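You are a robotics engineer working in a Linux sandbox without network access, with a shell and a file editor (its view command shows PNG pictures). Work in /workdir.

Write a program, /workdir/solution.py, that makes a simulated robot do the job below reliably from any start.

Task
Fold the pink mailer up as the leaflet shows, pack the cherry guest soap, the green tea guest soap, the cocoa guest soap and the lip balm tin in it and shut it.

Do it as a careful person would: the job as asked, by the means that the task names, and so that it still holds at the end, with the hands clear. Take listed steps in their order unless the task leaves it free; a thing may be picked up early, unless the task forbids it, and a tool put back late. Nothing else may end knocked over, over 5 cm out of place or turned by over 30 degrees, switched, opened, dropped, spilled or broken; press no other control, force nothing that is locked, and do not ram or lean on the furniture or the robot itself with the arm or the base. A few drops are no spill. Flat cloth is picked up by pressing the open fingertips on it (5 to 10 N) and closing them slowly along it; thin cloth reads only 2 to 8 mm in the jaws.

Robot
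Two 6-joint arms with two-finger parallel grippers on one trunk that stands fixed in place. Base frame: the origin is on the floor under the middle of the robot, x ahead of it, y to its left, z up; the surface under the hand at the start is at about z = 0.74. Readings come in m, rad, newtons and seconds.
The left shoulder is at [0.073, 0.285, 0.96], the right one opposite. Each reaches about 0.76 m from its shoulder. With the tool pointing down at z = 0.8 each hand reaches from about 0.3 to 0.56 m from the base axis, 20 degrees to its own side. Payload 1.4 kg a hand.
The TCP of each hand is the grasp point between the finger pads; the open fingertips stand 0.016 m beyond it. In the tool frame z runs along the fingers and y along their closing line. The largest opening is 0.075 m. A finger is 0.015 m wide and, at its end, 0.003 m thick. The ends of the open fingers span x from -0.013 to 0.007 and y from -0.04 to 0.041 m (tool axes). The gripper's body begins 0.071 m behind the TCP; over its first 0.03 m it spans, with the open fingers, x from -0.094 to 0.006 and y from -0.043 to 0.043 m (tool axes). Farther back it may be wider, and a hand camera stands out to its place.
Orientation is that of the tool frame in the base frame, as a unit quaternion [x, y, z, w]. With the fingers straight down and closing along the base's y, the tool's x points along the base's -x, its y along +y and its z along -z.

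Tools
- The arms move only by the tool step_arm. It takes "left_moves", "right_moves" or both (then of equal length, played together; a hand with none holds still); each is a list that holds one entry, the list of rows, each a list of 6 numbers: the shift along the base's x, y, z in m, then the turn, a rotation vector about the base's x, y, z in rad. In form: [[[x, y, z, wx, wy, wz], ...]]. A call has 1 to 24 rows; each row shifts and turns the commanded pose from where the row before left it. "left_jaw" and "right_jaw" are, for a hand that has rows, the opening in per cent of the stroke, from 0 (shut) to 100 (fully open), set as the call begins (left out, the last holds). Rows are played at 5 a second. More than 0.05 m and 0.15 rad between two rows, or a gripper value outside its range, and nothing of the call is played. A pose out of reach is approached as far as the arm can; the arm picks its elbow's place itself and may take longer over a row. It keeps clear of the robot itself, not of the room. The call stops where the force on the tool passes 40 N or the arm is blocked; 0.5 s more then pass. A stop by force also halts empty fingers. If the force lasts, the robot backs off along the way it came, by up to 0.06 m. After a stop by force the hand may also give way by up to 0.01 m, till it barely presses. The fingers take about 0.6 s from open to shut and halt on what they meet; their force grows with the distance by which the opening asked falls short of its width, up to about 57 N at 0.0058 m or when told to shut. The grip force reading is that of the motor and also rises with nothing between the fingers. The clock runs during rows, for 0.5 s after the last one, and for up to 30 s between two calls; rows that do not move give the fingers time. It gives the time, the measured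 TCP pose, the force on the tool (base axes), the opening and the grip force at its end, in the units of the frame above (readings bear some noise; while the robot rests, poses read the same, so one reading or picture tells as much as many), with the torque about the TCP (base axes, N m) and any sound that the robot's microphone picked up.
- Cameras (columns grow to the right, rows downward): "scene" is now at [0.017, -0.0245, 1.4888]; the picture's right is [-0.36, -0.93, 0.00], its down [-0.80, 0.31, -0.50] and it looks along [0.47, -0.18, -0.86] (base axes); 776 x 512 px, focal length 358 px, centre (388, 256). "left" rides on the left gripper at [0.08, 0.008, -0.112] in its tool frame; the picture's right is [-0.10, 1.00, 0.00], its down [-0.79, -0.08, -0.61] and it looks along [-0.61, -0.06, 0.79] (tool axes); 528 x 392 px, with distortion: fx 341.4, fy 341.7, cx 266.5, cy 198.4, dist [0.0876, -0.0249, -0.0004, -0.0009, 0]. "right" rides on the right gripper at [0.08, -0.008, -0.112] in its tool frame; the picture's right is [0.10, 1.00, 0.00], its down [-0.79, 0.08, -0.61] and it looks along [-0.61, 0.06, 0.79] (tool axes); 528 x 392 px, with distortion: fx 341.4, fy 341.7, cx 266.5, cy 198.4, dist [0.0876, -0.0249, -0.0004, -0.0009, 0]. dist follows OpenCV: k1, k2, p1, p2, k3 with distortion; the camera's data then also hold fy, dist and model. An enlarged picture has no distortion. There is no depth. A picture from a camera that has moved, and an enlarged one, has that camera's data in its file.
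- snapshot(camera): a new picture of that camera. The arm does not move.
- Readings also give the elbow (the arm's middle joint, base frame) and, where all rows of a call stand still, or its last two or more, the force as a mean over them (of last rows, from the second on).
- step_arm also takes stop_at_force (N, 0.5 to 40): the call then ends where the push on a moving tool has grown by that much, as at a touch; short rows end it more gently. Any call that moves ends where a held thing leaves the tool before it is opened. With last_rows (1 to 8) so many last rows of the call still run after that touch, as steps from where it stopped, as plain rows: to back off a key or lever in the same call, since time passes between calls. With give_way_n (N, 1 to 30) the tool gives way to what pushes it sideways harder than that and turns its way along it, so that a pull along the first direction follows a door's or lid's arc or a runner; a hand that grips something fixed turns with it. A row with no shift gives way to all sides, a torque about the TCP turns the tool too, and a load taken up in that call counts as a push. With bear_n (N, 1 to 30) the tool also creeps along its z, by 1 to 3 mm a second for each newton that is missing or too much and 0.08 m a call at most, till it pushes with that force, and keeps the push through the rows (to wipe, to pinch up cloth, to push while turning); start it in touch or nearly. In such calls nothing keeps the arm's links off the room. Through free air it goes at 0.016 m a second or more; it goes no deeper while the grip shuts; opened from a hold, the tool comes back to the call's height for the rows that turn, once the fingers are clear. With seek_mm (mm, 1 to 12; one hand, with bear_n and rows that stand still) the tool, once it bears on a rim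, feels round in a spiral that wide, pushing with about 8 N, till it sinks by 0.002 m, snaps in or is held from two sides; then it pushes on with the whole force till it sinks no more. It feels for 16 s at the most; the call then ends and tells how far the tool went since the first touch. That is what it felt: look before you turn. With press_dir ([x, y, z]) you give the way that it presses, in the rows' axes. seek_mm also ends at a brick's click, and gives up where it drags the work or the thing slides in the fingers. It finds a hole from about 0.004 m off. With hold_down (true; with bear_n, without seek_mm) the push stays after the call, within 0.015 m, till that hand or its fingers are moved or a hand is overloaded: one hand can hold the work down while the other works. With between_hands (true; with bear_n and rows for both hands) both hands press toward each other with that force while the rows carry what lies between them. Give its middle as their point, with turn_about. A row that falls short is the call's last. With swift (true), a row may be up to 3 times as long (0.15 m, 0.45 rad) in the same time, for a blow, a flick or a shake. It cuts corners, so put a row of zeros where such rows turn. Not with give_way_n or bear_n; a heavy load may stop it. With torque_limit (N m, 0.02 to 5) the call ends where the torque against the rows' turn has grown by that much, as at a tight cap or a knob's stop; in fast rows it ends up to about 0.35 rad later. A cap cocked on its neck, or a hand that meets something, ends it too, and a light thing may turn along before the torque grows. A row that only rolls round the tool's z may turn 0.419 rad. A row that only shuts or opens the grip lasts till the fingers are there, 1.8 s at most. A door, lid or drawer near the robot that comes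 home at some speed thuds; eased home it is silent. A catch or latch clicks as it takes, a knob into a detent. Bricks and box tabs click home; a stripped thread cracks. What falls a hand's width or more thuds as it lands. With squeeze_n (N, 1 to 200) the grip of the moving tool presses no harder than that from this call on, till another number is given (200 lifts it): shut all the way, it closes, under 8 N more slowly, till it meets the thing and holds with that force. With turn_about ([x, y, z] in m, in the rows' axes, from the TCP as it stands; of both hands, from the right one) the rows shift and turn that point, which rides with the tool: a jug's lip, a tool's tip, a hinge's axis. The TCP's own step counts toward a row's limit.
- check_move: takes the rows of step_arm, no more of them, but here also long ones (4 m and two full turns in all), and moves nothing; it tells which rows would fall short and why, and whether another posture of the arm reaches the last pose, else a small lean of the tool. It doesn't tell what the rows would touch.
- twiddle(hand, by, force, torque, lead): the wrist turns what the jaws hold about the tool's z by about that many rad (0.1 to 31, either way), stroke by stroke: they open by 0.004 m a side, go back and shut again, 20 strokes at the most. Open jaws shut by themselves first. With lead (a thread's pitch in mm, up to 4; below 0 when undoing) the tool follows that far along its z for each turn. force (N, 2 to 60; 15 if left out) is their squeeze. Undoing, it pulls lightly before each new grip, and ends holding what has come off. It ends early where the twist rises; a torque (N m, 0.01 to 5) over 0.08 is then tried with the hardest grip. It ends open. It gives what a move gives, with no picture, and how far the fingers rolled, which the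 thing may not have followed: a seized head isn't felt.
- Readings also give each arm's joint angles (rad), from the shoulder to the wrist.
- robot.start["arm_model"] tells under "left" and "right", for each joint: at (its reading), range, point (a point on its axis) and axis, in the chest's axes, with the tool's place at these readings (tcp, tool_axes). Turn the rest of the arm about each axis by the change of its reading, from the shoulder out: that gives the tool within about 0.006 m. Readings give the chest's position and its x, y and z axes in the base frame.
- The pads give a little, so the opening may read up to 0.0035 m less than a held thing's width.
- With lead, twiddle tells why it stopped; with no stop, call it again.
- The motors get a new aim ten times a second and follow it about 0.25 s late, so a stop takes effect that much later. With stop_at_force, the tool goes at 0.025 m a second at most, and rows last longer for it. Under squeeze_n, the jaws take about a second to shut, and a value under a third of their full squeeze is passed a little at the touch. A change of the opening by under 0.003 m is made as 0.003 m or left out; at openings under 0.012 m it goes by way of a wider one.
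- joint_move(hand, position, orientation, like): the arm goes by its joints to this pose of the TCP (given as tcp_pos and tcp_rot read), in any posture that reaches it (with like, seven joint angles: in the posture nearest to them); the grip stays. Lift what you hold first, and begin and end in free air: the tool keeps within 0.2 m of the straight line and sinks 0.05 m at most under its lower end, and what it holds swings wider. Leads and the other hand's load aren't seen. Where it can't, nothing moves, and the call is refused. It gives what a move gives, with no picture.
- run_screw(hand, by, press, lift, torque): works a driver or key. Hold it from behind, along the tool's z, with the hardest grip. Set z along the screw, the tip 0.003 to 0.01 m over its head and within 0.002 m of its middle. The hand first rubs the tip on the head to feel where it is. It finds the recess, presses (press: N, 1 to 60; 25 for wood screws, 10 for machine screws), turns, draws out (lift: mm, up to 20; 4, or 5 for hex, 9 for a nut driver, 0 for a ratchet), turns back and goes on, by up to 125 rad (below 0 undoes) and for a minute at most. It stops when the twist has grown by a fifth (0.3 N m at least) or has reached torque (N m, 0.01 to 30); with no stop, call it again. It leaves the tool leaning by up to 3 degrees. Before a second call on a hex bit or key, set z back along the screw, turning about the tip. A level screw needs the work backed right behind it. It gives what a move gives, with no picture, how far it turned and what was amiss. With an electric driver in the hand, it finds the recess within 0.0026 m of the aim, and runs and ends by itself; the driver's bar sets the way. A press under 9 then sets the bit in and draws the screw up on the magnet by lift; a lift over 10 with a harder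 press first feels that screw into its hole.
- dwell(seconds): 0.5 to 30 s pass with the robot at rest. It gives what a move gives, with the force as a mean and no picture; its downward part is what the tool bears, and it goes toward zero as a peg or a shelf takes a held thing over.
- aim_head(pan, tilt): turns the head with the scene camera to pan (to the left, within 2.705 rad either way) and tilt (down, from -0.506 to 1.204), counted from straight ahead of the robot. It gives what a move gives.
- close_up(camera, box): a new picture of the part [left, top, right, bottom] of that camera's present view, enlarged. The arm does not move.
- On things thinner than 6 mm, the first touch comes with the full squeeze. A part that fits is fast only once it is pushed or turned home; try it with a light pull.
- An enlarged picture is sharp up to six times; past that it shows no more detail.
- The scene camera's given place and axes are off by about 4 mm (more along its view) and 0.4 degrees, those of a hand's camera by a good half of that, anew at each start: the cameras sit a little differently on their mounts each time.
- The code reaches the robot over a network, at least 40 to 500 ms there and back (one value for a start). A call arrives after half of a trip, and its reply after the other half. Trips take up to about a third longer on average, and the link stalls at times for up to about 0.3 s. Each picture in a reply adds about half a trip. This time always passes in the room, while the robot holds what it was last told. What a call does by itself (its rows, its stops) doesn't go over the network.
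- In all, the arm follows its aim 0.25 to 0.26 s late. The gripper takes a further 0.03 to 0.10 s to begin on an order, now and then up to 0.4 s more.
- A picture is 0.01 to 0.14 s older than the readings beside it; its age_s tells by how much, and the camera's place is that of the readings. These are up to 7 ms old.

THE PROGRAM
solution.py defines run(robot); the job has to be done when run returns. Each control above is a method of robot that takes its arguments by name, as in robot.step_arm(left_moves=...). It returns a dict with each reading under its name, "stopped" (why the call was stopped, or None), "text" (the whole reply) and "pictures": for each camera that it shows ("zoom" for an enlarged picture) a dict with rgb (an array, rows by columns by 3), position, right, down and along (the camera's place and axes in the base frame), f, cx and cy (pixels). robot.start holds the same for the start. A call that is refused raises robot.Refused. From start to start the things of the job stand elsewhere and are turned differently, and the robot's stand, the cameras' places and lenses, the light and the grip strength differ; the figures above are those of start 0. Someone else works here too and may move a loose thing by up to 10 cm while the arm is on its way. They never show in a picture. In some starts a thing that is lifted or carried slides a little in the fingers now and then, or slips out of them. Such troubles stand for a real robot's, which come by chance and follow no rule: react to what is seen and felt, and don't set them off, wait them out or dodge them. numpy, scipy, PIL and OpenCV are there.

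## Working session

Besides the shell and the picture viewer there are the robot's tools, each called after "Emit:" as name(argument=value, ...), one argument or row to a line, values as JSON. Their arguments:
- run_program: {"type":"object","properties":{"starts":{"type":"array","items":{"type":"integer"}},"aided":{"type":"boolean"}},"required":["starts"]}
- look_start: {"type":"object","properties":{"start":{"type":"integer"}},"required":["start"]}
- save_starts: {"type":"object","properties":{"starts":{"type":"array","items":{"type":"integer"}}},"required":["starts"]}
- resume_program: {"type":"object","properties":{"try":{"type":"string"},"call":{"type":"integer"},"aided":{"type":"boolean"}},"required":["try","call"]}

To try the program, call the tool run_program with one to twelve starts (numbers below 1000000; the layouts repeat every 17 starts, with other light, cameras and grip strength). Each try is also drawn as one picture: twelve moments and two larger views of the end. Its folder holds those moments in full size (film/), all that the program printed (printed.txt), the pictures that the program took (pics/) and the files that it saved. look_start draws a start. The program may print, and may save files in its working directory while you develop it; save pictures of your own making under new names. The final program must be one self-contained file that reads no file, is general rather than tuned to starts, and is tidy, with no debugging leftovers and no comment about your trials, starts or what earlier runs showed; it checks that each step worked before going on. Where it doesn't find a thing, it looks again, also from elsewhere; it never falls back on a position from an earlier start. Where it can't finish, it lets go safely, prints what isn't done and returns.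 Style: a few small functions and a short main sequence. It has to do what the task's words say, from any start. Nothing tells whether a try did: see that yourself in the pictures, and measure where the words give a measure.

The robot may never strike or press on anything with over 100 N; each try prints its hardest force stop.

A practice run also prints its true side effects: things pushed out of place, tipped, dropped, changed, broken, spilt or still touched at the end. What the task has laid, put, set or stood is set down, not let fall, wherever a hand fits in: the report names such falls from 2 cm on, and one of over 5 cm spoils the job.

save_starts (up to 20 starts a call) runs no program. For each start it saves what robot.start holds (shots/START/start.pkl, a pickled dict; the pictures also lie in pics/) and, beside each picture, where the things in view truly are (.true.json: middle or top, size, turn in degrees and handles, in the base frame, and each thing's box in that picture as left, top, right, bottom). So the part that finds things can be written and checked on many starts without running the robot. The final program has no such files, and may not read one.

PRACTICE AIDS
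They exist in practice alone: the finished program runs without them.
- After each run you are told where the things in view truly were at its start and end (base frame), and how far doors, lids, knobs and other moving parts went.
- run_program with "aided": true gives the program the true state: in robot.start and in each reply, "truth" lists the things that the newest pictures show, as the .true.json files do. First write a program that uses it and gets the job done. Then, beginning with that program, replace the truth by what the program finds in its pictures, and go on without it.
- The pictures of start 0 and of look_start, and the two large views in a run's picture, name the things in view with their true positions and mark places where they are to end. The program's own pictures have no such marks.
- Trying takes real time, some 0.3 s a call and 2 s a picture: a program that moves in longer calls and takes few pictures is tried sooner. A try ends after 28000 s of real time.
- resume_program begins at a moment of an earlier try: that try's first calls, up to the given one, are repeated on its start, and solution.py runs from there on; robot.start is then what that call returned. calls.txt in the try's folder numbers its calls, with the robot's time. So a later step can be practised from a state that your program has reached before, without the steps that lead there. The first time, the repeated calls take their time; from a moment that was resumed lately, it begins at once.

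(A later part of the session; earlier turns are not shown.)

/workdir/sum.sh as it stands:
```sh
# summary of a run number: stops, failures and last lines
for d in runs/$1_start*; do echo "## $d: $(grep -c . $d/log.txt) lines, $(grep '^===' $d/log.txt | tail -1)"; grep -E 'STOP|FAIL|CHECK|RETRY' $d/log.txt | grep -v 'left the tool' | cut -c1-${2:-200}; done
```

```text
truly, parts that move: pink mailer right outer wall turns from 90 (shut) to 0 (open) degrees: 0 at the start, 0 to 0 on the way, 0 at the end; pink mailer right wall top turns from 90 (shut) to 0 (open) degrees: 0 at the start, 0 to 0 on the way, 0 at the end; pink mailer left front ear turns from 90 (shut) to 0 (open) degrees: -0 at the start, -0 to -0 on the way, -0 at the end; pink mailer right front ear turns from 90 (shut) to 0 (open) degrees: -0 at the start, -0 to -0 on the way, -0 at the end; pink mailer right inner wall turns from 90 (shut) to 0 (open) degrees: 0 at the start, 0 to 0 on the way, 0 at the end; pink mailer front wall turns from 90 (shut) to 0 (open) degrees: 0 at the start, 0 to 0 on the way, 0 at the end; pink mailer right back ear turns from 90 (shut) to 0 (open) degrees: 0 at the start, 0 to 0 on the way, 0 at the end; pink mailer left outer wall turns from 90 (shut) to 0 (open) degrees: 0 at the start, 0 to 0 on the way, 0 at the end
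Trouble: the mailer does not lie where it lay.
Trouble: the mailer does not lie where it lay.
Trouble: the mailer does not lie where it lay.

start 6: the program ran to its end; ended at 475 s after 344 calls; force stops 0; side effects: mailer right back ear is still touched; mailer left dust is still touched; picture: runs/142_start6/film.png
truly, at the start (base frame, m): pink mailer middle [0.466, -0.187, 0.741], turned -92.0 degrees; cherry guest soap middle [0.435, 0.124, 0.757], turned -90.0 degrees; pink mailer inside top [0.47, -0.187, 0.743], turned -92.0 degrees; green tea guest soap middle [0.535, 0.124, 0.757], turned -90.0 degrees; cocoa guest soap middle [0.421, -0.5, 0.757], turned -90.0 degrees; lip balm tin middle [0.521, -0.5, 0.757], turned -90.0 degrees; pink mailer left front ear middle [0.377, -0.055, 0.741], turned to -0.0 degrees (shut 90.0, open 0.0); pink mailer left inner wall middle [0.474, 0.017, 0.741], turned to 0.0 degrees (shut 90.0, open 0.0); pink mailer left wall top middle [0.473, -0.017, 0.741], turned to 0.0 degrees (shut 90.0, open 0.0); pink mailer left outer wall middle [0.471, -0.052, 0.741], turned to 0.0 degrees (shut 90.0, open 0.0); pink mailer front wall middle [0.371, -0.183, 0.741], turned to 0.0 degrees (shut 90.0, open 0.0); order board middle [0.485, 0.124, 0.744], turned -90.0 degrees; pink mailer left back ear middle [0.565, -0.062, 0.741], turned to 0.0 degrees (shut 90.0, open 0.0); sample board middle [0.471, -0.5, 0.744], turned -90.0 degrees; pink mailer right front ear middle [0.367, -0.312, 0.741], turned to -0.0 degrees (shut 90.0, open 0.0); pink mailer right inner wall middle [0.458, -0.391, 0.741], turned to 0.0 degrees (shut 90.0, open 0.0)
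truly, at the end (base frame, m): pink mailer middle [0.45, -0.193, 0.742], turned -96.0 degrees; cherry guest soap middle [0.433, 0.129, 0.757], turned -90.0 degrees; pink mailer inside top [0.454, -0.194, 0.743], turned -96.0 degrees; green tea guest soap middle [0.532, 0.12, 0.757], turned -91.0 degrees; cocoa guest soap middle [0.421, -0.5, 0.757], turned -90.0 degrees; lip balm tin middle [0.521, -0.5, 0.757], turned -90.0 degrees; pink mailer right back ear middle [0.477, -0.306, 0.772], turned to 70.6 degrees (shut 90.0, open 0.0); pink mailer left back ear middle [0.496, -0.097, 0.772], turned to 88.9 degrees (shut 90.0, open 0.0); pink mailer right outer wall middle [0.437, -0.328, 0.742], turned to 0.6 degrees (shut 90.0, open 0.0); pink mailer left outer wall middle [0.464, -0.059, 0.742], turned to 0.1 degrees (shut 90.0, open 0.0); pink mailer right wall top middle [0.433, -0.362, 0.742], turned to 0.1 degrees (shut 90.0, open 0.0); pink mailer left wall top middle [0.467, -0.026, 0.745], turned to 58.0 degrees (shut 90.0, open 0.0); pink mailer left inner wall middle [0.468, -0.011, 0.775], turned to 6.7 degrees (shut 90.0, open 0.0); pink mailer left lid wing middle [0.503, -0.103, 0.869], turned to 82.3 degrees (shut 90.0, open 0.0); pink mailer right front ear middle [0.372, -0.292, 0.783], turned to 77.3 degrees (shut 90.0, open 0.0); pink mailer right inner wall middle [0.43, -0.397, 0.743], turned to -0.0 degrees (shut 90.0, open 0.0)
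truly, parts that move: pink mailer left front ear turns from 90 (shut) to 0 (open) degrees: -0 at the start, -0 to 27.3 on the way, 8.8 at the end; pink mailer left inner wall turns from 90 (shut) to 0 (open) degrees: 0 at the start, 0 to 22 on the way, 6.7 at the end; pink mailer left wall top turns from 90 (shut) to 0 (open) degrees: 0 at the start, 0 to 109.7 on the way, 58 at the end; pink mailer left outer wall turns from 90 (shut) to 0 (open) degrees: 0 at the start, 0 to 11.2 on the way, 0.1 at the end; pink mailer front wall turns from 90 (shut) to 0 (open) degrees: 0 at the start, 0 to 92.2 on the way, 42.4 at the end; pink mailer left back ear turns from 90 (shut) to 0 (open) degrees: 0 at the start, -1 to 155.6 on the way, 88.9 at the end; pink mailer right front ear turns from 90 (shut) to 0 (open) degrees: -0 at the start, -0 to 161.5 on the way, 77.3 at the end; pink mailer right inner wall turns from 90 (shut) to 0 (open) degrees: 0 at the start, 0 to 0 on the way, -0 at the end
Trouble: the left hand finds no clear way.
Trouble: the left flap does not come up.
Trouble: the left wall does not close.

start 7: the program ran to its end; ended at 852 s after 550 calls; force stops 0; side effects: none; picture: runs/142_start7/film.png
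truly, at the start (base frame, m): pink mailer middle [0.3, -0.036, 0.741], turned -110.0 degrees; cherry guest soap middle [0.339, 0.345, 0.757], turned -121.0 degrees; pink mailer inside top [0.304, -0.038, 0.743], turned -110.0 degrees; green tea guest soap middle [0.425, 0.295, 0.757], turned -121.0 degrees; cocoa guest soap middle [0.401, -0.391, 0.757], turned 77.0 degrees; lip balm tin middle [0.303, -0.369, 0.757], turned 77.0 degrees; pink mailer right back ear middle [0.345, -0.189, 0.741], turned to 0.0 degrees (shut 90.0, open 0.0); pink mailer left outer wall middle [0.346, 0.091, 0.741], turned to 0.0 degrees (shut 90.0, open 0.0); pink mailer left wall top middle [0.358, 0.124, 0.741], turned to 0.0 degrees (shut 90.0, open 0.0); pink mailer left front ear middle [0.255, 0.117, 0.741], turned to -0.0 degrees (shut 90.0, open 0.0); pink mailer left inner wall middle [0.369, 0.156, 0.741], turned to 0.0 degrees (shut 90.0, open 0.0); pink mailer right outer wall middle [0.255, -0.163, 0.741], turned to 0.0 degrees (shut 90.0, open 0.0); pink mailer right wall top middle [0.243, -0.196, 0.741], turned to 0.0 degrees (shut 90.0, open 0.0); pink mailer right lid wing middle [0.441, -0.209, 0.741], turned to 0.0 degrees (shut 90.0, open 0.0); pink mailer left back ear middle [0.432, 0.053, 0.741], turned to 0.0 degrees (shut 90.0, open 0.0); pink mailer right inner wall middle [0.231, -0.228, 0.741], turned to 0.0 degrees (shut 90.0, open 0.0)
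truly, at the end (base frame, m): pink mailer middle [0.444, -0.059, 0.741], turned -97.0 degrees; pink mailer inside top [0.448, -0.06, 0.743], turned -97.0 degrees; green tea guest soap middle [0.418, -0.047, 0.752], turned 172.0 degrees; lip balm tin middle [0.409, -0.112, 0.752], turned 100.0 degrees; pink mailer tuck flap middle [0.373, -0.05, 0.857], turned to 49.1 degrees (shut 90.0, open 0.0); pink mailer right lid wing middle [0.428, -0.151, 0.816], turned to 88.3 degrees (shut 90.0, open 0.0); pink mailer lid middle [0.453, -0.06, 0.836], turned to 59.0 degrees (shut 90.0, open 0.0); pink mailer right wall top middle [0.432, -0.159, 0.805], turned to 89.8 degrees (shut 90.0, open 0.0); order board middle [0.382, 0.32, 0.744], turned -120.0 degrees; pink mailer right outer wall middle [0.431, -0.162, 0.773], turned to 89.6 degrees (shut 90.0, open 0.0); pink mailer front wall middle [0.381, -0.051, 0.773], turned to 91.1 degrees (shut 90.0, open 0.0); pink mailer right back ear middle [0.466, -0.163, 0.771], turned to 89.6 degrees (shut 90.0, open 0.0); pink mailer left lid wing middle [0.451, 0.033, 0.816], turned to 88.3 degrees (shut 90.0, open 0.0); pink mailer back wall middle [0.507, -0.067, 0.773], turned to 91.2 degrees (shut 90.0, open 0.0); pink mailer left wall top middle [0.457, 0.04, 0.805], turned to 90.0 degrees (shut 90.0, open 0.0); pink mailer left inner wall middle [0.456, 0.036, 0.773], turned to 89.4 degrees (shut 90.0, open 0.0)
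truly, parts that move: pink mailer right back ear turns from 90 (shut) to 0 (open) degrees: 0 at the start, -5.5 to 157.1 on the way, 89.6 at the end; pink mailer left outer wall turns from 90 (shut) to 0 (open) degrees: 0 at the start, 0 to 90.4 on the way, 89.6 at the end; pink mailer left wall top turns from 90 (shut) to 0 (open) degrees: 0 at the start, 0 to 93.3 on the way, 90 at the end; pink mailer left front ear turns from 90 (shut) to 0 (open) degrees: -0 at the start, -0 to 153.9 on the way, 89.6 at the end; pink mailer left inner wall turns from 90 (shut) to 0 (open) degrees: 0 at the start, 0 to 108.6 on the way, 89.4 at the end; pink mailer right outer wall turns from 90 (shut) to 0 (open) degrees: 0 at the start, 0 to 90.4 on the way, 89.6 at the end; pink mailer right wall top turns from 90 (shut) to 0 (open) degrees: 0 at the start, -1.4 to 98.2 on the way, 89.8 at the end; pink mailer right lid wing turns from 90 (shut) to 0 (open) degrees: 0 at the start, 0 to 145.8 on the way, 88.3 at the end
Trouble: the lid does not stay shut.
Trouble: the lid does not stay shut.
Trouble: the lid does not stay shut.

start 9: the program ran to its end; ended at 845 s after 517 calls; force stops 0; side effects: none; picture: runs/142_start9/film.png
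truly, at the start (base frame, m): pink mailer middle [0.384, -0.077, 0.741], turned -68.0 degrees; cherry guest soap middle [0.445, 0.204, 0.757], turned -92.0 degrees; pink mailer inside top [0.388, -0.076, 0.743], turned -68.0 degrees; green tea guest soap middle [0.545, 0.201, 0.757], turned -92.0 degrees; cocoa guest soap middle [0.438, -0.454, 0.757], turned -63.0 degrees; lip balm tin middle [0.528, -0.41, 0.757], turned -63.0 degrees; pink mailer right front ear middle [0.344, -0.231, 0.741], turned to -0.0 degrees (shut 90.0, open 0.0); pink mailer left wall top middle [0.321, 0.081, 0.741], turned to 0.0 degrees (shut 90.0, open 0.0); pink mailer left front ear middle [0.249, 0.007, 0.741], turned to -0.0 degrees (shut 90.0, open 0.0); pink mailer left outer wall middle [0.334, 0.048, 0.741], turned to 0.0 degrees (shut 90.0, open 0.0); pink mailer left inner wall middle [0.308, 0.113, 0.741], turned to 0.0 degrees (shut 90.0, open 0.0); pink mailer right outer wall middle [0.434, -0.202, 0.741], turned to 0.0 degrees (shut 90.0, open 0.0); pink mailer right wall top middle [0.447, -0.235, 0.741], turned to 0.0 degrees (shut 90.0, open 0.0); pink mailer right inner wall middle [0.46, -0.267, 0.741], turned to 0.0 degrees (shut 90.0, open 0.0); pink mailer front wall middle [0.296, -0.112, 0.741], turned to 0.0 degrees (shut 90.0, open 0.0); pink mailer left back ear middle [0.424, 0.077, 0.741], turned to 0.0 degrees (shut 90.0, open 0.0)
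truly, at the end (base frame, m): pink mailer middle [0.385, -0.056, 0.741], turned -109.0 degrees; cherry guest soap middle [0.442, -0.012, 0.752], turned 156.0 degrees; green tea guest soap middle [0.375, -0.044, 0.752], turned 149.0 degrees; pink mailer left lid wing middle [0.484, 0.031, 0.868], turned to 1.4 degrees (shut 90.0, open 0.0); pink mailer left wall top middle [0.418, 0.038, 0.804], turned to 90.7 degrees (shut 90.0, open 0.0); pink mailer tuck flap middle [0.448, -0.079, 0.957], turned to -0.9 degrees (shut 90.0, open 0.0); pink mailer left outer wall middle [0.419, 0.041, 0.773], turned to 89.6 degrees (shut 90.0, open 0.0); pink mailer left front ear middle [0.384, 0.05, 0.772], turned to 89.6 degrees (shut 90.0, open 0.0); pink mailer left inner wall middle [0.417, 0.034, 0.773], turned to 88.6 degrees (shut 90.0, open 0.0); pink mailer lid middle [0.446, -0.078, 0.867], turned to 0.1 degrees (shut 90.0, open 0.0); pink mailer left back ear middle [0.452, 0.026, 0.772], turned to 89.6 degrees (shut 90.0, open 0.0); pink mailer right lid wing middle [0.408, -0.187, 0.868], turned to 0.9 degrees (shut 90.0, open 0.0); pink mailer front wall middle [0.324, -0.035, 0.773], turned to 89.3 degrees (shut 90.0, open 0.0); pink mailer right wall top middle [0.352, -0.151, 0.805], turned to 86.7 degrees (shut 90.0, open 0.0); pink mailer back wall middle [0.446, -0.078, 0.773], turned to 89.3 degrees (shut 90.0, open 0.0); order board middle [0.495, 0.202, 0.744], turned -92.0 degrees
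truly, parts that move: pink mailer right front ear turns from 90 (shut) to 0 (open) degrees: -0 at the start, -0 to 157.7 on the way, 89.6 at the end; pink mailer left wall top turns from 90 (shut) to 0 (open) degrees: 0 at the start, 0 to 97.1 on the way, 90.7 at the end; pink mailer left front ear turns from 90 (shut) to 0 (open) degrees: -0 at the start, -0 to 154.2 on the way, 89.6 at the end; pink mailer left outer wall turns from 90 (shut) to 0 (open) degrees: 0 at the start, 0 to 90.4 on the way, 89.6 at the end; pink mailer left inner wall turns from 90 (shut) to 0 (open) degrees: 0 at the start, 0 to 105.9 on the way, 88.6 at the end; pink mailer right outer wall turns from 90 (shut) to 0 (open) degrees: 0 at the start, 0 to 90.4 on the way, 89.6 at the end; pink mailer right wall top turns from 90 (shut) to 0 (open) degrees: 0 at the start, 0 to 98.4 on the way, 86.7 at the end; pink mailer right inner wall turns from 90 (shut) to 0 (open) degrees: 0 at the start, 0 to 107.5 on the way, 92.6 at the end
Trouble: left hand out of reach, approached as far as the arm can.
Trouble: the lip balm tin is not found.
Trouble: the mailer does not stay in its place.

start 10: the program ran to its end; ended at 644 s after 439 calls; force stops 0; side effects: none; picture: runs/142_start10/film.png
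truly, at the start (base frame, m): pink mailer middle [0.471, -0.1, 0.741], turned -114.0 degrees; cherry guest soap middle [0.455, 0.191, 0.757], turned -63.0 degrees; pink mailer inside top [0.475, -0.101, 0.743], turned -114.0 degrees; green tea guest soap middle [0.544, 0.237, 0.757], turned -63.0 degrees; cocoa guest soap middle [0.421, -0.45, 0.757], turned -90.0 degrees; lip balm tin middle [0.521, -0.45, 0.757], turned -90.0 degrees; pink mailer right front ear middle [0.333, -0.18, 0.741], turned to -0.0 degrees (shut 90.0, open 0.0); pink mailer right outer wall middle [0.417, -0.223, 0.741], turned to 0.0 degrees (shut 90.0, open 0.0); pink mailer right wall top middle [0.403, -0.255, 0.741], turned to 0.0 degrees (shut 90.0, open 0.0); pink mailer right inner wall middle [0.39, -0.287, 0.741], turned to 0.0 degrees (shut 90.0, open 0.0); pink mailer front wall middle [0.384, -0.062, 0.741], turned to 0.0 degrees (shut 90.0, open 0.0); pink mailer right back ear middle [0.506, -0.255, 0.741], turned to 0.0 degrees (shut 90.0, open 0.0); pink mailer left front ear middle [0.436, 0.056, 0.741], turned to -0.0 degrees (shut 90.0, open 0.0); pink mailer back wall middle [0.559, -0.138, 0.741], turned to -0.0 degrees (shut 90.0, open 0.0); pink mailer right lid wing middle [0.6, -0.282, 0.741], turned to 0.0 degrees (shut 90.0, open 0.0); pink mailer left outer wall middle [0.525, 0.024, 0.741], turned to 0.0 degrees (shut 90.0, open 0.0)
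truly, at the end (base frame, m): pink mailer middle [0.392, -0.051, 0.741], turned -98.0 degrees; cherry guest soap middle [0.433, -0.011, 0.752], turned 177.0 degrees; pink mailer inside top [0.396, -0.052, 0.743], turned -98.0 degrees; green tea guest soap middle [0.374, -0.036, 0.752], turned 172.0 degrees; pink mailer right wall top middle [0.378, -0.151, 0.805], turned to 89.7 degrees (shut 90.0, open 0.0); pink mailer right front ear middle [0.343, -0.145, 0.772], turned to 89.6 degrees (shut 90.0, open 0.0); pink mailer right outer wall middle [0.378, -0.154, 0.773], turned to 89.6 degrees (shut 90.0, open 0.0); pink mailer right lid wing middle [0.379, -0.143, 0.779], turned to 89.1 degrees (shut 90.0, open 0.0); pink mailer right inner wall middle [0.379, -0.147, 0.774], turned to 89.6 degrees (shut 90.0, open 0.0); sample board middle [0.471, -0.45, 0.744], turned -90.0 degrees; pink mailer right back ear middle [0.413, -0.155, 0.771], turned to 89.6 degrees (shut 90.0, open 0.0); order board middle [0.498, 0.216, 0.744], turned -64.0 degrees; pink mailer lid middle [0.393, -0.051, 0.802], turned to 90.9 degrees (shut 90.0, open 0.0); pink mailer left wall top middle [0.407, 0.048, 0.805], turned to 86.2 degrees (shut 90.0, open 0.0); pink mailer left front ear middle [0.371, 0.053, 0.772], turned to 89.6 degrees (shut 90.0, open 0.0); pink mailer front wall middle [0.329, -0.042, 0.773], turned to 89.2 degrees (shut 90.0, open 0.0)
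truly, parts that move: pink mailer right front ear turns from 90 (shut) to 0 (open) degrees: -0 at the start, -0 to 156.5 on the way, 89.6 at the end; pink mailer right outer wall turns from 90 (shut) to 0 (open) degrees: 0 at the start, 0 to 90.4 on the way, 89.6 at the end; pink mailer right wall top turns from 90 (shut) to 0 (open) degrees: 0 at the start, 0 to 98.4 on the way, 89.7 at the end; pink mailer right inner wall turns from 90 (shut) to 0 (open) degrees: 0 at the start, 0 to 107.8 on the way, 89.6 at the end; pink mailer front wall turns from 90 (shut) to 0 (open) degrees: 0 at the start, 0 to 89.4 on the way, 89.2 at the end; pink mailer right back ear turns from 90 (shut) to 0 (open) degrees: 0 at the start, -5.6 to 155.5 on the way, 89.6 at the end; pink mailer left front ear turns from 90 (shut) to 0 (open) degrees: -0 at the start, -0 to 156.1 on the way, 89.6 at the end; pink mailer back wall turns from 90 (shut) to 0 (open) degrees: -0 at the start, -0 to 138.3 on the way, 91.2 at the end

start 11: the program ran to its end; ended at 650 s after 443 calls; force stops 0; side effects: none; picture: runs/142_start11/film.png
truly, at the start (base frame, m): pink mailer middle [0.396, -0.042, 0.741], turned -115.0 degrees; cherry guest soap middle [0.328, 0.274, 0.757], turned -89.0 degrees; pink mailer inside top [0.4, -0.044, 0.743], turned -115.0 degrees; green tea guest soap middle [0.428, 0.276, 0.757], turned -89.0 degrees; cocoa guest soap middle [0.321, -0.35, 0.757], turned -90.0 degrees; lip balm tin middle [0.421, -0.35, 0.757], turned -90.0 degrees; pink mailer right wall top middle [0.323, -0.196, 0.741], turned to 0.0 degrees (shut 90.0, open 0.0); pink mailer right inner wall middle [0.308, -0.227, 0.741], turned to 0.0 degrees (shut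 90.0, open 0.0); pink mailer right outer wall middle [0.338, -0.164, 0.741], turned to 0.0 degrees (shut 90.0, open 0.0); pink mailer right back ear middle [0.426, -0.199, 0.741], turned to 0.0 degrees (shut 90.0, open 0.0); pink mailer right front ear middle [0.256, -0.118, 0.741], turned to -0.0 degrees (shut 90.0, open 0.0); sample board middle [0.371, -0.35, 0.744], turned -90.0 degrees; pink mailer front wall middle [0.31, -0.002, 0.741], turned to 0.0 degrees (shut 90.0, open 0.0); pink mailer left front ear middle [0.366, 0.114, 0.741], turned to -0.0 degrees (shut 90.0, open 0.0); pink mailer right lid wing middle [0.519, -0.228, 0.741], turned to 0.0 degrees (shut 90.0, open 0.0); pink mailer back wall middle [0.482, -0.083, 0.741], turned to -0.0 degrees (shut 90.0, open 0.0)
truly, at the end (base frame, m): pink mailer middle [0.39, -0.017, 0.741], turned -96.0 degrees; cherry guest soap middle [0.418, 0.029, 0.752], turned 176.0 degrees; pink mailer inside top [0.394, -0.018, 0.743], turned -96.0 degrees; green tea guest soap middle [0.37, -0.007, 0.752], turned 174.0 degrees; sample board middle [0.371, -0.35, 0.744], turned -90.0 degrees; order board middle [0.378, 0.275, 0.744], turned -89.0 degrees; pink mailer right wall top middle [0.379, -0.117, 0.805], turned to 89.4 degrees (shut 90.0, open 0.0); pink mailer right front ear middle [0.344, -0.113, 0.772], turned to 89.6 degrees (shut 90.0, open 0.0); pink mailer right outer wall middle [0.379, -0.12, 0.773], turned to 89.6 degrees (shut 90.0, open 0.0); pink mailer right inner wall middle [0.38, -0.113, 0.774], turned to 89.9 degrees (shut 90.0, open 0.0); pink mailer right lid wing middle [0.38, -0.109, 0.779], turned to 89.1 degrees (shut 90.0, open 0.0); pink mailer right back ear middle [0.414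, -0.121, 0.771], turned to 89.6 degrees (shut 90.0, open 0.0); pink mailer left wall top middle [0.4, 0.082, 0.805], turned to 81.1 degrees (shut 90.0, open 0.0); pink mailer left front ear middle [0.364, 0.086, 0.772], turned to 89.6 degrees (shut 90.0, open 0.0); pink mailer left outer wall middle [0.4, 0.086, 0.773], turned to 89.6 degrees (shut 90.0, open 0.0); pink mailer left inner wall middle [0.4, 0.078, 0.775], turned to 98.2 degrees (shut 90.0, open 0.0)
truly, parts that move: pink mailer right wall top turns from 90 (shut) to 0 (open) degrees: 0 at the start, 0 to 98.3 on the way, 89.4 at the end; pink mailer right inner wall turns from 90 (shut) to 0 (open) degrees: 0 at the start, 0 to 108.4 on the way, 89.9 at the end; pink mailer right outer wall turns from 90 (shut) to 0 (open) degrees: 0 at the start, 0 to 90.4 on the way, 89.6 at the end; pink mailer right back ear turns from 90 (shut) to 0 (open) degrees: 0 at the start, -3.9 to 153 on the way, 89.6 at the end; pink mailer right front ear turns from 90 (shut) to 0 (open) degrees: -0 at the start, -0 to 163.1 on the way, 89.6 at the end; pink mailer front wall turns from 90 (shut) to 0 (open) degrees: 0 at the start, 0 to 89.9 on the way, 89.2 at the end; pink mailer left front ear turns from 90 (shut) to 0 (open) degrees: -0 at the start, -0 to 158.6 on the way, 89.6 at the end; pink mailer right lid wing turns from 90 (shut) to 0 (open) degrees: 0 at the start, 0 to 146.8 on the way, 89.1 at the end

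start 12: the program ran to its end; ended at 771 s after 454 calls; force stops 0; side effects: none; picture: runs/142_start12/film.png
truly, at the start (base frame, m): pink mailer middle [0.326, 0.039, 0.741], turned -133.0 degrees; cherry guest soap middle [0.286, 0.295, 0.757], turned -73.0 degrees; pink mailer inside top [0.329, 0.037, 0.743], turned -133.0 degrees; green tea guest soap middle [0.381, 0.325, 0.757], turned -73.0 degrees; cocoa guest soap middle [0.426, -0.349, 0.757], turned 67.0 degrees; lip balm tin middle [0.334, -0.31, 0.757], turned 67.0 degrees; pink mailer right back ear middle [0.308, -0.119, 0.741], turned to 0.0 degrees (shut 90.0, open 0.0); pink mailer right lid wing middle [0.388, -0.175, 0.741], turned to 0.0 degrees (shut 90.0, open 0.0); pink mailer front wall middle [0.256, 0.104, 0.741], turned to 0.0 degrees (shut 90.0, open 0.0); pink mailer right outer wall middle [0.235, -0.06, 0.741], turned to 0.0 degrees (shut 90.0, open 0.0); pink mailer left front ear middle [0.344, 0.198, 0.741], turned to -0.0 degrees (shut 90.0, open 0.0); pink mailer left outer wall middle [0.418, 0.139, 0.741], turned to 0.0 degrees (shut 90.0, open 0.0); pink mailer back wall middle [0.397, -0.025, 0.741], turned to -0.0 degrees (shut 90.0, open 0.0); pink mailer left wall top middle [0.441, 0.164, 0.741], turned to 0.0 degrees (shut 90.0, open 0.0); pink mailer lid middle [0.466, -0.089, 0.741], turned to 0.0 degrees (shut 90.0, open 0.0); pink mailer left inner wall middle [0.465, 0.19, 0.741], turned to 0.0 degrees (shut 90.0, open 0.0)
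truly, at the end (base frame, m): pink mailer middle [0.39, 0.001, 0.741], turned -82.0 degrees; cherry guest soap middle [0.41, 0.051, 0.752], turned -172.0 degrees; pink mailer inside top [0.394, 0.002, 0.743], turned -82.0 degrees; green tea guest soap middle [0.366, 0.007, 0.752], turned -176.0 degrees; cocoa guest soap middle [0.419, -0.041, 0.752], turned -171.0 degrees; lip balm tin middle [0.334, -0.31, 0.757], turned 67.0 degrees; sample board middle [0.38, -0.33, 0.744], turned 67.0 degrees; pink mailer left lid wing middle [0.437, 0.125, 0.868], turned to 1.4 degrees (shut 90.0, open 0.0); pink mailer tuck flap middle [0.454, 0.01, 0.957], turned to -1.1 degrees (shut 90.0, open 0.0); pink mailer left wall top middle [0.376, 0.101, 0.805], turned to 80.7 degrees (shut 90.0, open 0.0); pink mailer lid middle [0.454, 0.01, 0.867], turned to 0.7 degrees (shut 90.0, open 0.0); pink mailer left front ear middle [0.34, 0.096, 0.772], turned to 89.6 degrees (shut 90.0, open 0.0); pink mailer left inner wall middle [0.376, 0.097, 0.775], turned to 98.5 degrees (shut 90.0, open 0.0); pink mailer left outer wall middle [0.375, 0.104, 0.773], turned to 89.6 degrees (shut 90.0, open 0.0); pink mailer left back ear middle [0.411, 0.105, 0.772], turned to 89.6 degrees (shut 90.0, open 0.0); pink mailer right outer wall middle [0.404, -0.101, 0.773], turned to 89.6 degrees (shut 90.0, open 0.0)
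truly, parts that move: pink mailer right back ear turns from 90 (shut) to 0 (open) degrees: 0 at the start, -5.8 to 156.3 on the way, 89.6 at the end; pink mailer right lid wing turns from 90 (shut) to 0 (open) degrees: 0 at the start, 0 to 3.9 on the way, 1.1 at the end; pink mailer front wall turns from 90 (shut) to 0 (open) degrees: 0 at the start, 0 to 90.5 on the way, 89.3 at the end; pink mailer right outer wall turns from 90 (shut) to 0 (open) degrees: 0 at the start, 0 to 90.4 on the way, 89.6 at the end; pink mailer left front ear turns from 90 (shut) to 0 (open) degrees: -0 at the start, -0 to 156.8 on the way, 89.6 at the end; pink mailer left outer wall turns from 90 (shut) to 0 (open) degrees: 0 at the start, 0 to 90.5 on the way, 89.6 at the end; pink mailer back wall turns from 90 (shut) to 0 (open) degrees: -0 at the start, -0 to 138.4 on the way, 89.3 at the end; pink mailer left wall top turns from 90 (shut) to 0 (open) degrees: 0 at the start, 0 to 81.6 on the way, 80.7 at the end
Trouble: the mailer does not lie where it lay.
Trouble: the lip balm tin is not where it was.
Trouble: the lip balm tin is not where it was.

start 14: the program ran to its end; ended at 680 s after 466 calls; force stops 0; side effects: none; picture: runs/142_start14/film.png
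truly, at the start (base frame, m): pink mailer middle [0.412, -0.109, 0.741], turned -109.0 degrees; cherry guest soap middle [0.509, 0.232, 0.757], turned 64.0 degrees; pink mailer inside top [0.416, -0.11, 0.743], turned -109.0 degrees; green tea guest soap middle [0.419, 0.276, 0.757], turned 64.0 degrees; cocoa guest soap middle [0.371, -0.4, 0.757], turned -90.0 degrees; lip balm tin middle [0.471, -0.4, 0.757], turned -90.0 degrees; pink mailer right outer wall middle [0.367, -0.236, 0.741], turned to 0.0 degrees (shut 90.0, open 0.0); pink mailer right wall top middle [0.356, -0.269, 0.741], turned to 0.0 degrees (shut 90.0, open 0.0); pink mailer right inner wall middle [0.344, -0.302, 0.741], turned to 0.0 degrees (shut 90.0, open 0.0); pink mailer right back ear middle [0.458, -0.261, 0.741], turned to 0.0 degrees (shut 90.0, open 0.0); pink mailer right front ear middle [0.28, -0.199, 0.741], turned to -0.0 degrees (shut 90.0, open 0.0); sample board middle [0.421, -0.4, 0.744], turned -90.0 degrees; pink mailer back wall middle [0.502, -0.14, 0.741], turned to -0.0 degrees (shut 90.0, open 0.0); pink mailer front wall middle [0.322, -0.077, 0.741], turned to 0.0 degrees (shut 90.0, open 0.0); pink mailer right lid wing middle [0.554, -0.281, 0.741], turned to 0.0 degrees (shut 90.0, open 0.0); pink mailer left front ear middle [0.365, 0.044, 0.741], turned to -0.0 degrees (shut 90.0, open 0.0)
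truly, at the end (base frame, m): pink mailer middle [0.372, -0.069, 0.741], turned -102.0 degrees; cherry guest soap middle [0.413, -0.025, 0.752], turned -6.0 degrees; pink mailer inside top [0.376, -0.07, 0.743], turned -102.0 degrees; green tea guest soap middle [0.354, -0.053, 0.752], turned -13.0 degrees; cocoa guest soap middle [0.392, -0.12, 0.752], turned -12.0 degrees; pink mailer right lid wing middle [0.392, -0.17, 0.868], turned to 83.3 degrees (shut 90.0, open 0.0); pink mailer right wall top middle [0.351, -0.167, 0.804], turned to 90.7 degrees (shut 90.0, open 0.0); sample board middle [0.421, -0.4, 0.744], turned -90.0 degrees; pink mailer right outer wall middle [0.35, -0.17, 0.773], turned to 89.6 degrees (shut 90.0, open 0.0); pink mailer right front ear middle [0.316, -0.16, 0.772], turned to 89.6 degrees (shut 90.0, open 0.0); pink mailer right back ear middle [0.386, -0.174, 0.772], turned to 89.6 degrees (shut 90.0, open 0.0); order board middle [0.464, 0.254, 0.744], turned 64.0 degrees; pink mailer tuck flap middle [0.41, -0.077, 0.941], turned to 64.7 degrees (shut 90.0, open 0.0); pink mailer lid middle [0.435, -0.082, 0.867], turned to 0.2 degrees (shut 90.0, open 0.0); pink mailer front wall middle [0.309, -0.056, 0.773], turned to 89.4 degrees (shut 90.0, open 0.0); pink mailer back wall middle [0.435, -0.082, 0.773], turned to 89.9 degrees (shut 90.0, open 0.0)
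truly, parts that move: pink mailer right outer wall turns from 90 (shut) to 0 (open) degrees: 0 at the start, 0 to 90.4 on the way, 89.6 at the end; pink mailer right wall top turns from 90 (shut) to 0 (open) degrees: 0 at the start, -1.5 to 98.2 on the way, 90.7 at the end; pink mailer right inner wall turns from 90 (shut) to 0 (open) degrees: 0 at the start, -1.5 to 105.1 on the way, 88.6 at the end; pink mailer right back ear turns from 90 (shut) to 0 (open) degrees: 0 at the start, -5.1 to 158.3 on the way, 89.6 at the end; pink mailer right front ear turns from 90 (shut) to 0 (open) degrees: -0 at the start, -0 to 152.3 on the way, 89.6 at the end; pink mailer back wall turns from 90 (shut) to 0 (open) degrees: -0 at the start, -0 to 137.9 on the way, 89.9 at the end; pink mailer front wall turns from 90 (shut) to 0 (open) degrees: 0 at the start, 0 to 90.6 on the way, 89.4 at the end; pink mailer right lid wing turns from 90 (shut) to 0 (open) degrees: 0 at the start, 0 to 150.4 on the way, 83.3 at the end
Trouble: the right_wing does not fold.

start 15: the program ran to its end; ended at 702 s after 483 calls; force stops 0; side effects: none; picture: runs/142_start15/film.png
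truly, at the start (base frame, m): pink mailer middle [0.446, -0.094, 0.741], turned -62.0 degrees; cherry guest soap middle [0.39, 0.283, 0.757], turned -99.0 degrees; pink mailer inside top [0.45, -0.092, 0.743], turned -62.0 degrees; green tea guest soap middle [0.488, 0.267, 0.757], turned -99.0 degrees; cocoa guest soap middle [0.371, -0.4, 0.757], turned -90.0 degrees; lip balm tin middle [0.471, -0.4, 0.757], turned -90.0 degrees; pink mailer right front ear middle [0.424, -0.252, 0.741], turned to -0.0 degrees (shut 90.0, open 0.0); pink mailer left front ear middle [0.302, -0.025, 0.741], turned to -0.0 degrees (shut 90.0, open 0.0); pink mailer left inner wall middle [0.35, 0.086, 0.741], turned to 0.0 degrees (shut 90.0, open 0.0); pink mailer left wall top middle [0.366, 0.056, 0.741], turned to 0.0 degrees (shut 90.0, open 0.0); pink mailer left outer wall middle [0.382, 0.025, 0.741], turned to 0.0 degrees (shut 90.0, open 0.0); sample board middle [0.421, -0.4, 0.744], turned -90.0 degrees; pink mailer front wall middle [0.362, -0.139, 0.741], turned to 0.0 degrees (shut 90.0, open 0.0); pink mailer right outer wall middle [0.51, -0.213, 0.741], turned to 0.0 degrees (shut 90.0, open 0.0); pink mailer right wall top middle [0.527, -0.244, 0.741], turned to 0.0 degrees (shut 90.0, open 0.0); pink mailer right inner wall middle [0.543, -0.274, 0.741], turned to 0.0 degrees (shut 90.0, open 0.0)
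truly, at the end (base frame, m): pink mailer middle [0.384, -0.05, 0.741], turned -100.0 degrees; cherry guest soap middle [0.425, -0.001, 0.752], turned 169.0 degrees; pink mailer inside top [0.388, -0.05, 0.743], turned -100.0 degrees; green tea guest soap middle [0.368, -0.035, 0.752], turned 164.0 degrees; sample board middle [0.421, -0.4, 0.744], turned -90.0 degrees; order board middle [0.439, 0.275, 0.744], turned -99.0 degrees; pink mailer right wall top middle [0.367, -0.148, 0.805], turned to 90.4 degrees (shut 90.0, open 0.0); pink mailer right outer wall middle [0.367, -0.152, 0.773], turned to 89.6 degrees (shut 90.0, open 0.0); pink mailer right front ear middle [0.332, -0.142, 0.772], turned to 89.6 degrees (shut 90.0, open 0.0); pink mailer right inner wall middle [0.368, -0.145, 0.773], turned to 88.9 degrees (shut 90.0, open 0.0); pink mailer right lid wing middle [0.368, -0.141, 0.779], turned to 89.1 degrees (shut 90.0, open 0.0); pink mailer left wall top middle [0.4, 0.049, 0.805], turned to 90.1 degrees (shut 90.0, open 0.0); pink mailer left front ear middle [0.365, 0.055, 0.772], turned to 89.6 degrees (shut 90.0, open 0.0); pink mailer lid middle [0.384, -0.05, 0.802], turned to 90.9 degrees (shut 90.0, open 0.0); pink mailer left outer wall middle [0.401, 0.052, 0.773], turned to 89.6 degrees (shut 90.0, open 0.0); pink mailer left inner wall middle [0.4, 0.045, 0.773], turned to 89.2 degrees (shut 90.0, open 0.0)
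truly, parts that move: pink mailer right front ear turns from 90 (shut) to 0 (open) degrees: -0 at the start, -0.2 to 158.2 on the way, 89.6 at the end; pink mailer left front ear turns from 90 (shut) to 0 (open) degrees: -0 at the start, -0 to 159.8 on the way, 89.6 at the end; pink mailer left inner wall turns from 90 (shut) to 0 (open) degrees: 0 at the start, 0 to 110.1 on the way, 89.2 at the end; pink mailer left wall top turns from 90 (shut) to 0 (open) degrees: 0 at the start, 0 to 98.3 on the way, 90.1 at the end; pink mailer left outer wall turns from 90 (shut) to 0 (open) degrees: 0 at the start, 0 to 90.4 on the way, 89.6 at the end; pink mailer front wall turns from 90 (shut) to 0 (open) degrees: 0 at the start, 0 to 89.4 on the way, 89.2 at the end; pink mailer right outer wall turns from 90 (shut) to 0 (open) degrees: 0 at the start, 0 to 90.5 on the way, 89.6 at the end; pink mailer right wall top turns from 90 (shut) to 0 (open) degrees: 0 at the start, 0 to 98.4 on the way, 90.4 at the end
Trouble: the cherry soap has slipped out.
Trouble: the cocoa soap has slipped out.

start 16: the program ran to its end; ended at 905 s after 530 calls; force stops 0; side effects: none; picture: runs/142_start16/film.png
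truly, at the start (base frame, m): pink mailer middle [0.442, -0.138, 0.741], turned -94.0 degrees; cherry guest soap middle [0.439, 0.205, 0.757], turned -110.0 degrees; green tea guest soap middle [0.533, 0.172, 0.757], turned -110.0 degrees; cocoa guest soap middle [0.421, -0.45, 0.757], turned -90.0 degrees; lip balm tin middle [0.521, -0.45, 0.757], turned -90.0 degrees; pink mailer left front ear middle [0.358, -0.003, 0.741], turned to -0.0 degrees (shut 90.0, open 0.0); pink mailer left wall top middle [0.455, 0.031, 0.741], turned to 0.0 degrees (shut 90.0, open 0.0); pink mailer left inner wall middle [0.458, 0.065, 0.741], turned to 0.0 degrees (shut 90.0, open 0.0); pink mailer left outer wall middle [0.452, -0.004, 0.741], turned to 0.0 degrees (shut 90.0, open 0.0); pink mailer front wall middle [0.347, -0.131, 0.741], turned to 0.0 degrees (shut 90.0, open 0.0); order board middle [0.486, 0.189, 0.744], turned -110.0 degrees; pink mailer left back ear middle [0.546, -0.017, 0.741], turned to 0.0 degrees (shut 90.0, open 0.0); sample board middle [0.471, -0.45, 0.744], turned -90.0 degrees; pink mailer right inner wall middle [0.427, -0.342, 0.741], turned to 0.0 degrees (shut 90.0, open 0.0); pink mailer right front ear middle [0.339, -0.259, 0.741], turned to -0.0 degrees (shut 90.0, open 0.0); pink mailer right wall top middle [0.43, -0.308, 0.741], turned to 0.0 degrees (shut 90.0, open 0.0)
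truly, at the end (base frame, m): pink mailer middle [0.398, -0.068, 0.741], turned -105.0 degrees; cherry guest soap middle [0.444, -0.029, 0.752], turned 162.0 degrees; green tea guest soap middle [0.383, -0.053, 0.752], turned 158.0 degrees; pink mailer right wall top middle [0.373, -0.165, 0.804], turned to 90.7 degrees (shut 90.0, open 0.0); pink mailer right lid wing middle [0.374, -0.157, 0.781], turned to 89.0 degrees (shut 90.0, open 0.0); pink mailer lid middle [0.399, -0.068, 0.804], turned to 89.0 degrees (shut 90.0, open 0.0); pink mailer right front ear middle [0.338, -0.156, 0.772], turned to 89.6 degrees (shut 90.0, open 0.0); pink mailer right inner wall middle [0.374, -0.162, 0.773], turned to 88.6 degrees (shut 90.0, open 0.0); pink mailer right outer wall middle [0.372, -0.168, 0.773], turned to 89.6 degrees (shut 90.0, open 0.0); pink mailer right back ear middle [0.406, -0.174, 0.771], turned to 89.6 degrees (shut 90.0, open 0.0); pink mailer tuck flap middle [0.339, -0.053, 0.776], turned to 90.6 degrees (shut 90.0, open 0.0); pink mailer front wall middle [0.336, -0.052, 0.773], turned to 89.3 degrees (shut 90.0, open 0.0); pink mailer back wall middle [0.46, -0.085, 0.773], turned to 90.9 degrees (shut 90.0, open 0.0); pink mailer left wall top middle [0.424, 0.029, 0.805], turned to 86.8 degrees (shut 90.0, open 0.0); pink mailer left lid wing middle [0.426, 0.04, 0.817], turned to -33.4 degrees (shut 90.0, open 0.0); pink mailer left inner wall middle [0.423, 0.025, 0.774], turned to 92.5 degrees (shut 90.0, open 0.0)
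truly, parts that move: pink mailer left front ear turns from 90 (shut) to 0 (open) degrees: -0 at the start, -0 to 149.6 on the way, 89.5 at the end; pink mailer left wall top turns from 90 (shut) to 0 (open) degrees: 0 at the start, -1.9 to 87.8 on the way, 86.8 at the end; pink mailer left inner wall turns from 90 (shut) to 0 (open) degrees: 0 at the start, -1.6 to 112.2 on the way, 92.5 at the end; pink mailer left outer wall turns from 90 (shut) to 0 (open) degrees: 0 at the start, 0 to 90.4 on the way, 89.5 at the end; pink mailer front wall turns from 90 (shut) to 0 (open) degrees: 0 at the start, 0 to 89.7 on the way, 89.3 at the end; pink mailer left back ear turns from 90 (shut) to 0 (open) degrees: 0 at the start, -1 to 153.8 on the way, 89.6 at the end; pink mailer right inner wall turns from 90 (shut) to 0 (open) degrees: 0 at the start, -0.1 to 107.2 on the way, 88.6 at the end; pink mailer right front ear turns from 90 (shut) to 0 (open) degrees: -0 at the start, -0 to 163.8 on the way, 89.6 at the end
Trouble: left hand out of reach, approached as far as the arm can.
Trouble: the left wing does not stay in.
Trouble: the lid does not stay shut.
```

```bash
cd /workdir
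bash sum.sh 142 190; grep -H BEND runs/142_*/log.txt | tr '\n' ' '
```

```text
## runs/142_start0: 382 lines, === 487 END t=736 real=1814
   STOPPED l q[55 52 91 -1 42 41] aim[54 59 96 10 36 41] ["left joints allow a turn about the tool's z of", 'stopped in row 7 (left hand)']
234 lock/press l[50 98 26]P[0 0 0]w14.5/0 lt=86 li=94 STOP stopped in row 7 (left hand): the arm was blocked; the commanded pose is now the measured one
RETRY Trouble: the cocoa soap has slipped out. attempt pack_goods pack require
## runs/142_start1: 380 lines, === 476 END t=656 real=1617
RETRY Trouble: the left hand does not reach there. attempt fold_box stand_walls raise_back_wall do go play rows require
RETRY Trouble: the right_wing does not fold. attempt close_box fold_wing push_round require
## runs/142_start10: 343 lines, === 439 END t=644 real=1594
## runs/142_start11: 353 lines, === 443 END t=650 real=1643
## runs/142_start12: 354 lines, === 454 FAILED t=769 real=1699
RETRY Trouble: the mailer does not lie where it lay. attempt find_things survey require
RETRY Trouble: the lip balm tin is not where it was. attempt pack_goods pack pick require
RETRY Trouble: the lip balm tin is not where it was. attempt pack_goods pack pick require
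RETRY Trouble: the lip balm tin is not where it was. attempt pack_goods pack pick require
FAILED RuntimeError('too many troubles') (hand, name, width)
=== 454 FAILED t=769 real=1699
## runs/142_start14: 369 lines, === 466 END t=680 real=1663
RETRY Trouble: the right_wing does not fold. attempt close_box fold_wing push_round require
## runs/142_start15: 379 lines, === 483 END t=702 real=1648
RETRY Trouble: the cherry soap has slipped out. attempt pack_goods pack require
RETRY Trouble: the cocoa soap has slipped out. attempt pack_goods pack require
## runs/142_start16: 453 lines, === 530 FAILED t=903 real=2342
   STOPPED l q[48 46 102 -16 36 34] aim[47 53 108 -2 32 34] ["left joints allow a turn about the tool's z of", 'stopped in row 8 (left hand)']
251 lock/press l[48 97 24]P[0 0 0]w14.7/0 lt=86 li=93 STOP stopped in row 8 (left hand): the arm was blocked; the commanded pose is now the measured one
   STOPPED l q[36 35 74 31 -50 -52] aim[36 36 72 33 -49 -52] ['left hand out of reach, approached as far as the arm can', "left joints allow a turn about the tool's z of"]
   CHECK every row is in reach
417 let_go/withdraw l[53 -23 216]P[0 0 0]w40.0/0 T=1 STOP left hand out of reach, approached as far as the arm can
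RETRY Trouble: left hand out of reach, approached as far as the arm can. attempt close_box let_go withdraw go play require
RETRY Trouble: the left wing does not stay in. attempt close_box fold_wing
RETRY Trouble: the lid does not stay shut. attempt close_box shut_lid require
RETRY Trouble: the lid does not stay shut. attempt close_box shut_lid require
FAILED RuntimeError('too many troubles') rc/k_lid.py", line 107, in close_box
=== 530 FAILED t=903 real=2342
## runs/142_start4: 33 lines, === 218 FAILED t=277 real=358
RETRY Trouble: the mailer does not lie where it lay. attempt find_things survey require
RETRY Trouble: the mailer does not lie where it lay. attempt find_things survey require
RETRY Trouble: the mailer does not lie where it lay. attempt find_things survey require
RETRY Trouble: the mailer does not lie where it lay. attempt find_things survey require
FAILED RuntimeError('too many troubles') rkdir/src/f_sight.py", line 119, in survey
=== 218 FAILED t=277 real=358
## runs/142_start6: 319 lines, === 344 FAILED t=474 real=1276
211 track FAIL 53/0.19 90/0.22 moved [0 0 0] err [-33.    6.7  16.2] lfe87(12) F84(92) rfe90(72) rbe90(73) 
RETRY Trouble: the left hand finds no clear way. attempt fold_box fold_side fold_ears fold_ear push_round arrive travel route require
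RETRY Trouble: the left flap does not come up. attempt fold_box fold_side raise_flap require
RETRY Trouble: the left wall does not close. attempt fold_box fold_side lock squeeze_wall require
RETRY Trouble: the left wall does not close. attempt fold_box fold_side lock squeeze_wall require
FAILED RuntimeError('too many troubles') src/i_sides.py", line 143, in lock
=== 344 FAILED t=474 real=1276
## runs/142_start7: 458 lines, === 550 FAILED t=851 real=2027
RETRY Trouble: the lid does not stay shut. attempt close_box shut_lid require
RETRY Trouble: the lid does not stay shut. attempt close_box shut_lid require
RETRY Trouble: the lid does not stay shut. attempt close_box shut_lid require
RETRY Trouble: the lid does not stay shut. attempt close_box shut_lid require
FAILED RuntimeError('too many troubles') rc/k_lid.py", line 107, in close_box
=== 550 FAILED t=851 real=2027
## runs/142_start9: 396 lines, === 517 FAILED t=843 real=1769
   STOPPED l q[45 43 96 18 -24 -64] aim[45 45 96 20 -24 -64] ['left hand out of reach, approached as far as the arm can', "left joints allow a turn about the tool's z of"]
   CHECK every row is in reach
354 pack_goods/pack l[-16 5 17]P[0 0 0]w50.2/0  M[388 -60 -18 0] green[380 -49 752 249 0] STOP left hand out of reach, approached as far as the arm can
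RETRY Trouble: left hand out of reach, approached as far as the arm can. attempt pack_goods pack go play require
RETRY Trouble: the lip balm tin is not found. attempt pack_goods pack find
462 track FAIL 48/0.75 moved [0 0 0] err [ 0.6 -2.4  0.2]  
470 track FAIL 47/0.84 moved [0 0 0] err [-0.3  0.  -0.2] L3(-4) 
478 track FAIL 49/0.82 moved [0 0 0] err [-1.  -2.2 -0.3]  
RETRY Trouble: the mailer does not stay in its place. attempt close_box hold_tuck take arrive
493 track FAIL 45/0.80 moved [0 0 0] err [ 0.2 -2.9 -0.2] L4(-4) 
502 track FAIL 45/0.82 moved [0 0 0] err [-0.3 -1.3 -0.5] L3(-4) 
512 track FAIL 49/0.73 moved [0 0 0] err [-0.8 -2.5 -0.3]  
RETRY Trouble: the mailer does not stay in its place. attempt close_box hold_tuck take arrive
FAILED RuntimeError('too many troubles') ^^^^^^^^^^^^
=== 517 FAILED t=843 real=1769
runs/142_start0/log.txt:BEND 114 runs/142_start1/log.txt:BEND 114 runs/142_start10/log.txt:BEND 124 runs/142_start11/log.txt:BEND 124 runs/142_start12/log.txt:BEND 114 runs/142_start12/log.txt:    P('BEND',BEND); whole(rig) runs/142_start14/log.txt:BEND 124 runs/142_start15/log.txt:BEND 124 runs/142_start16/log.txt:BEND 124 runs/142_start16/log.txt:    P('BEND',BEND); whole(rig) runs/142_start4/log.txt:BEND 124 runs/142_start4/log.txt:    P('BEND',BEND); whole(rig) runs/142_start6/log.txt:BEND 114 runs/142_start6/log.txt:    P('BEND',BEND); whole(rig) runs/142_start7/log.txt:BEND 114 runs/142_start7/log.txt:    P('BEND',BEND); whole(rig) runs/142_start9/log.txt:BEND 114 runs/142_start9/log.txt:    P('BEND',BEND); whole(rig) 
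```

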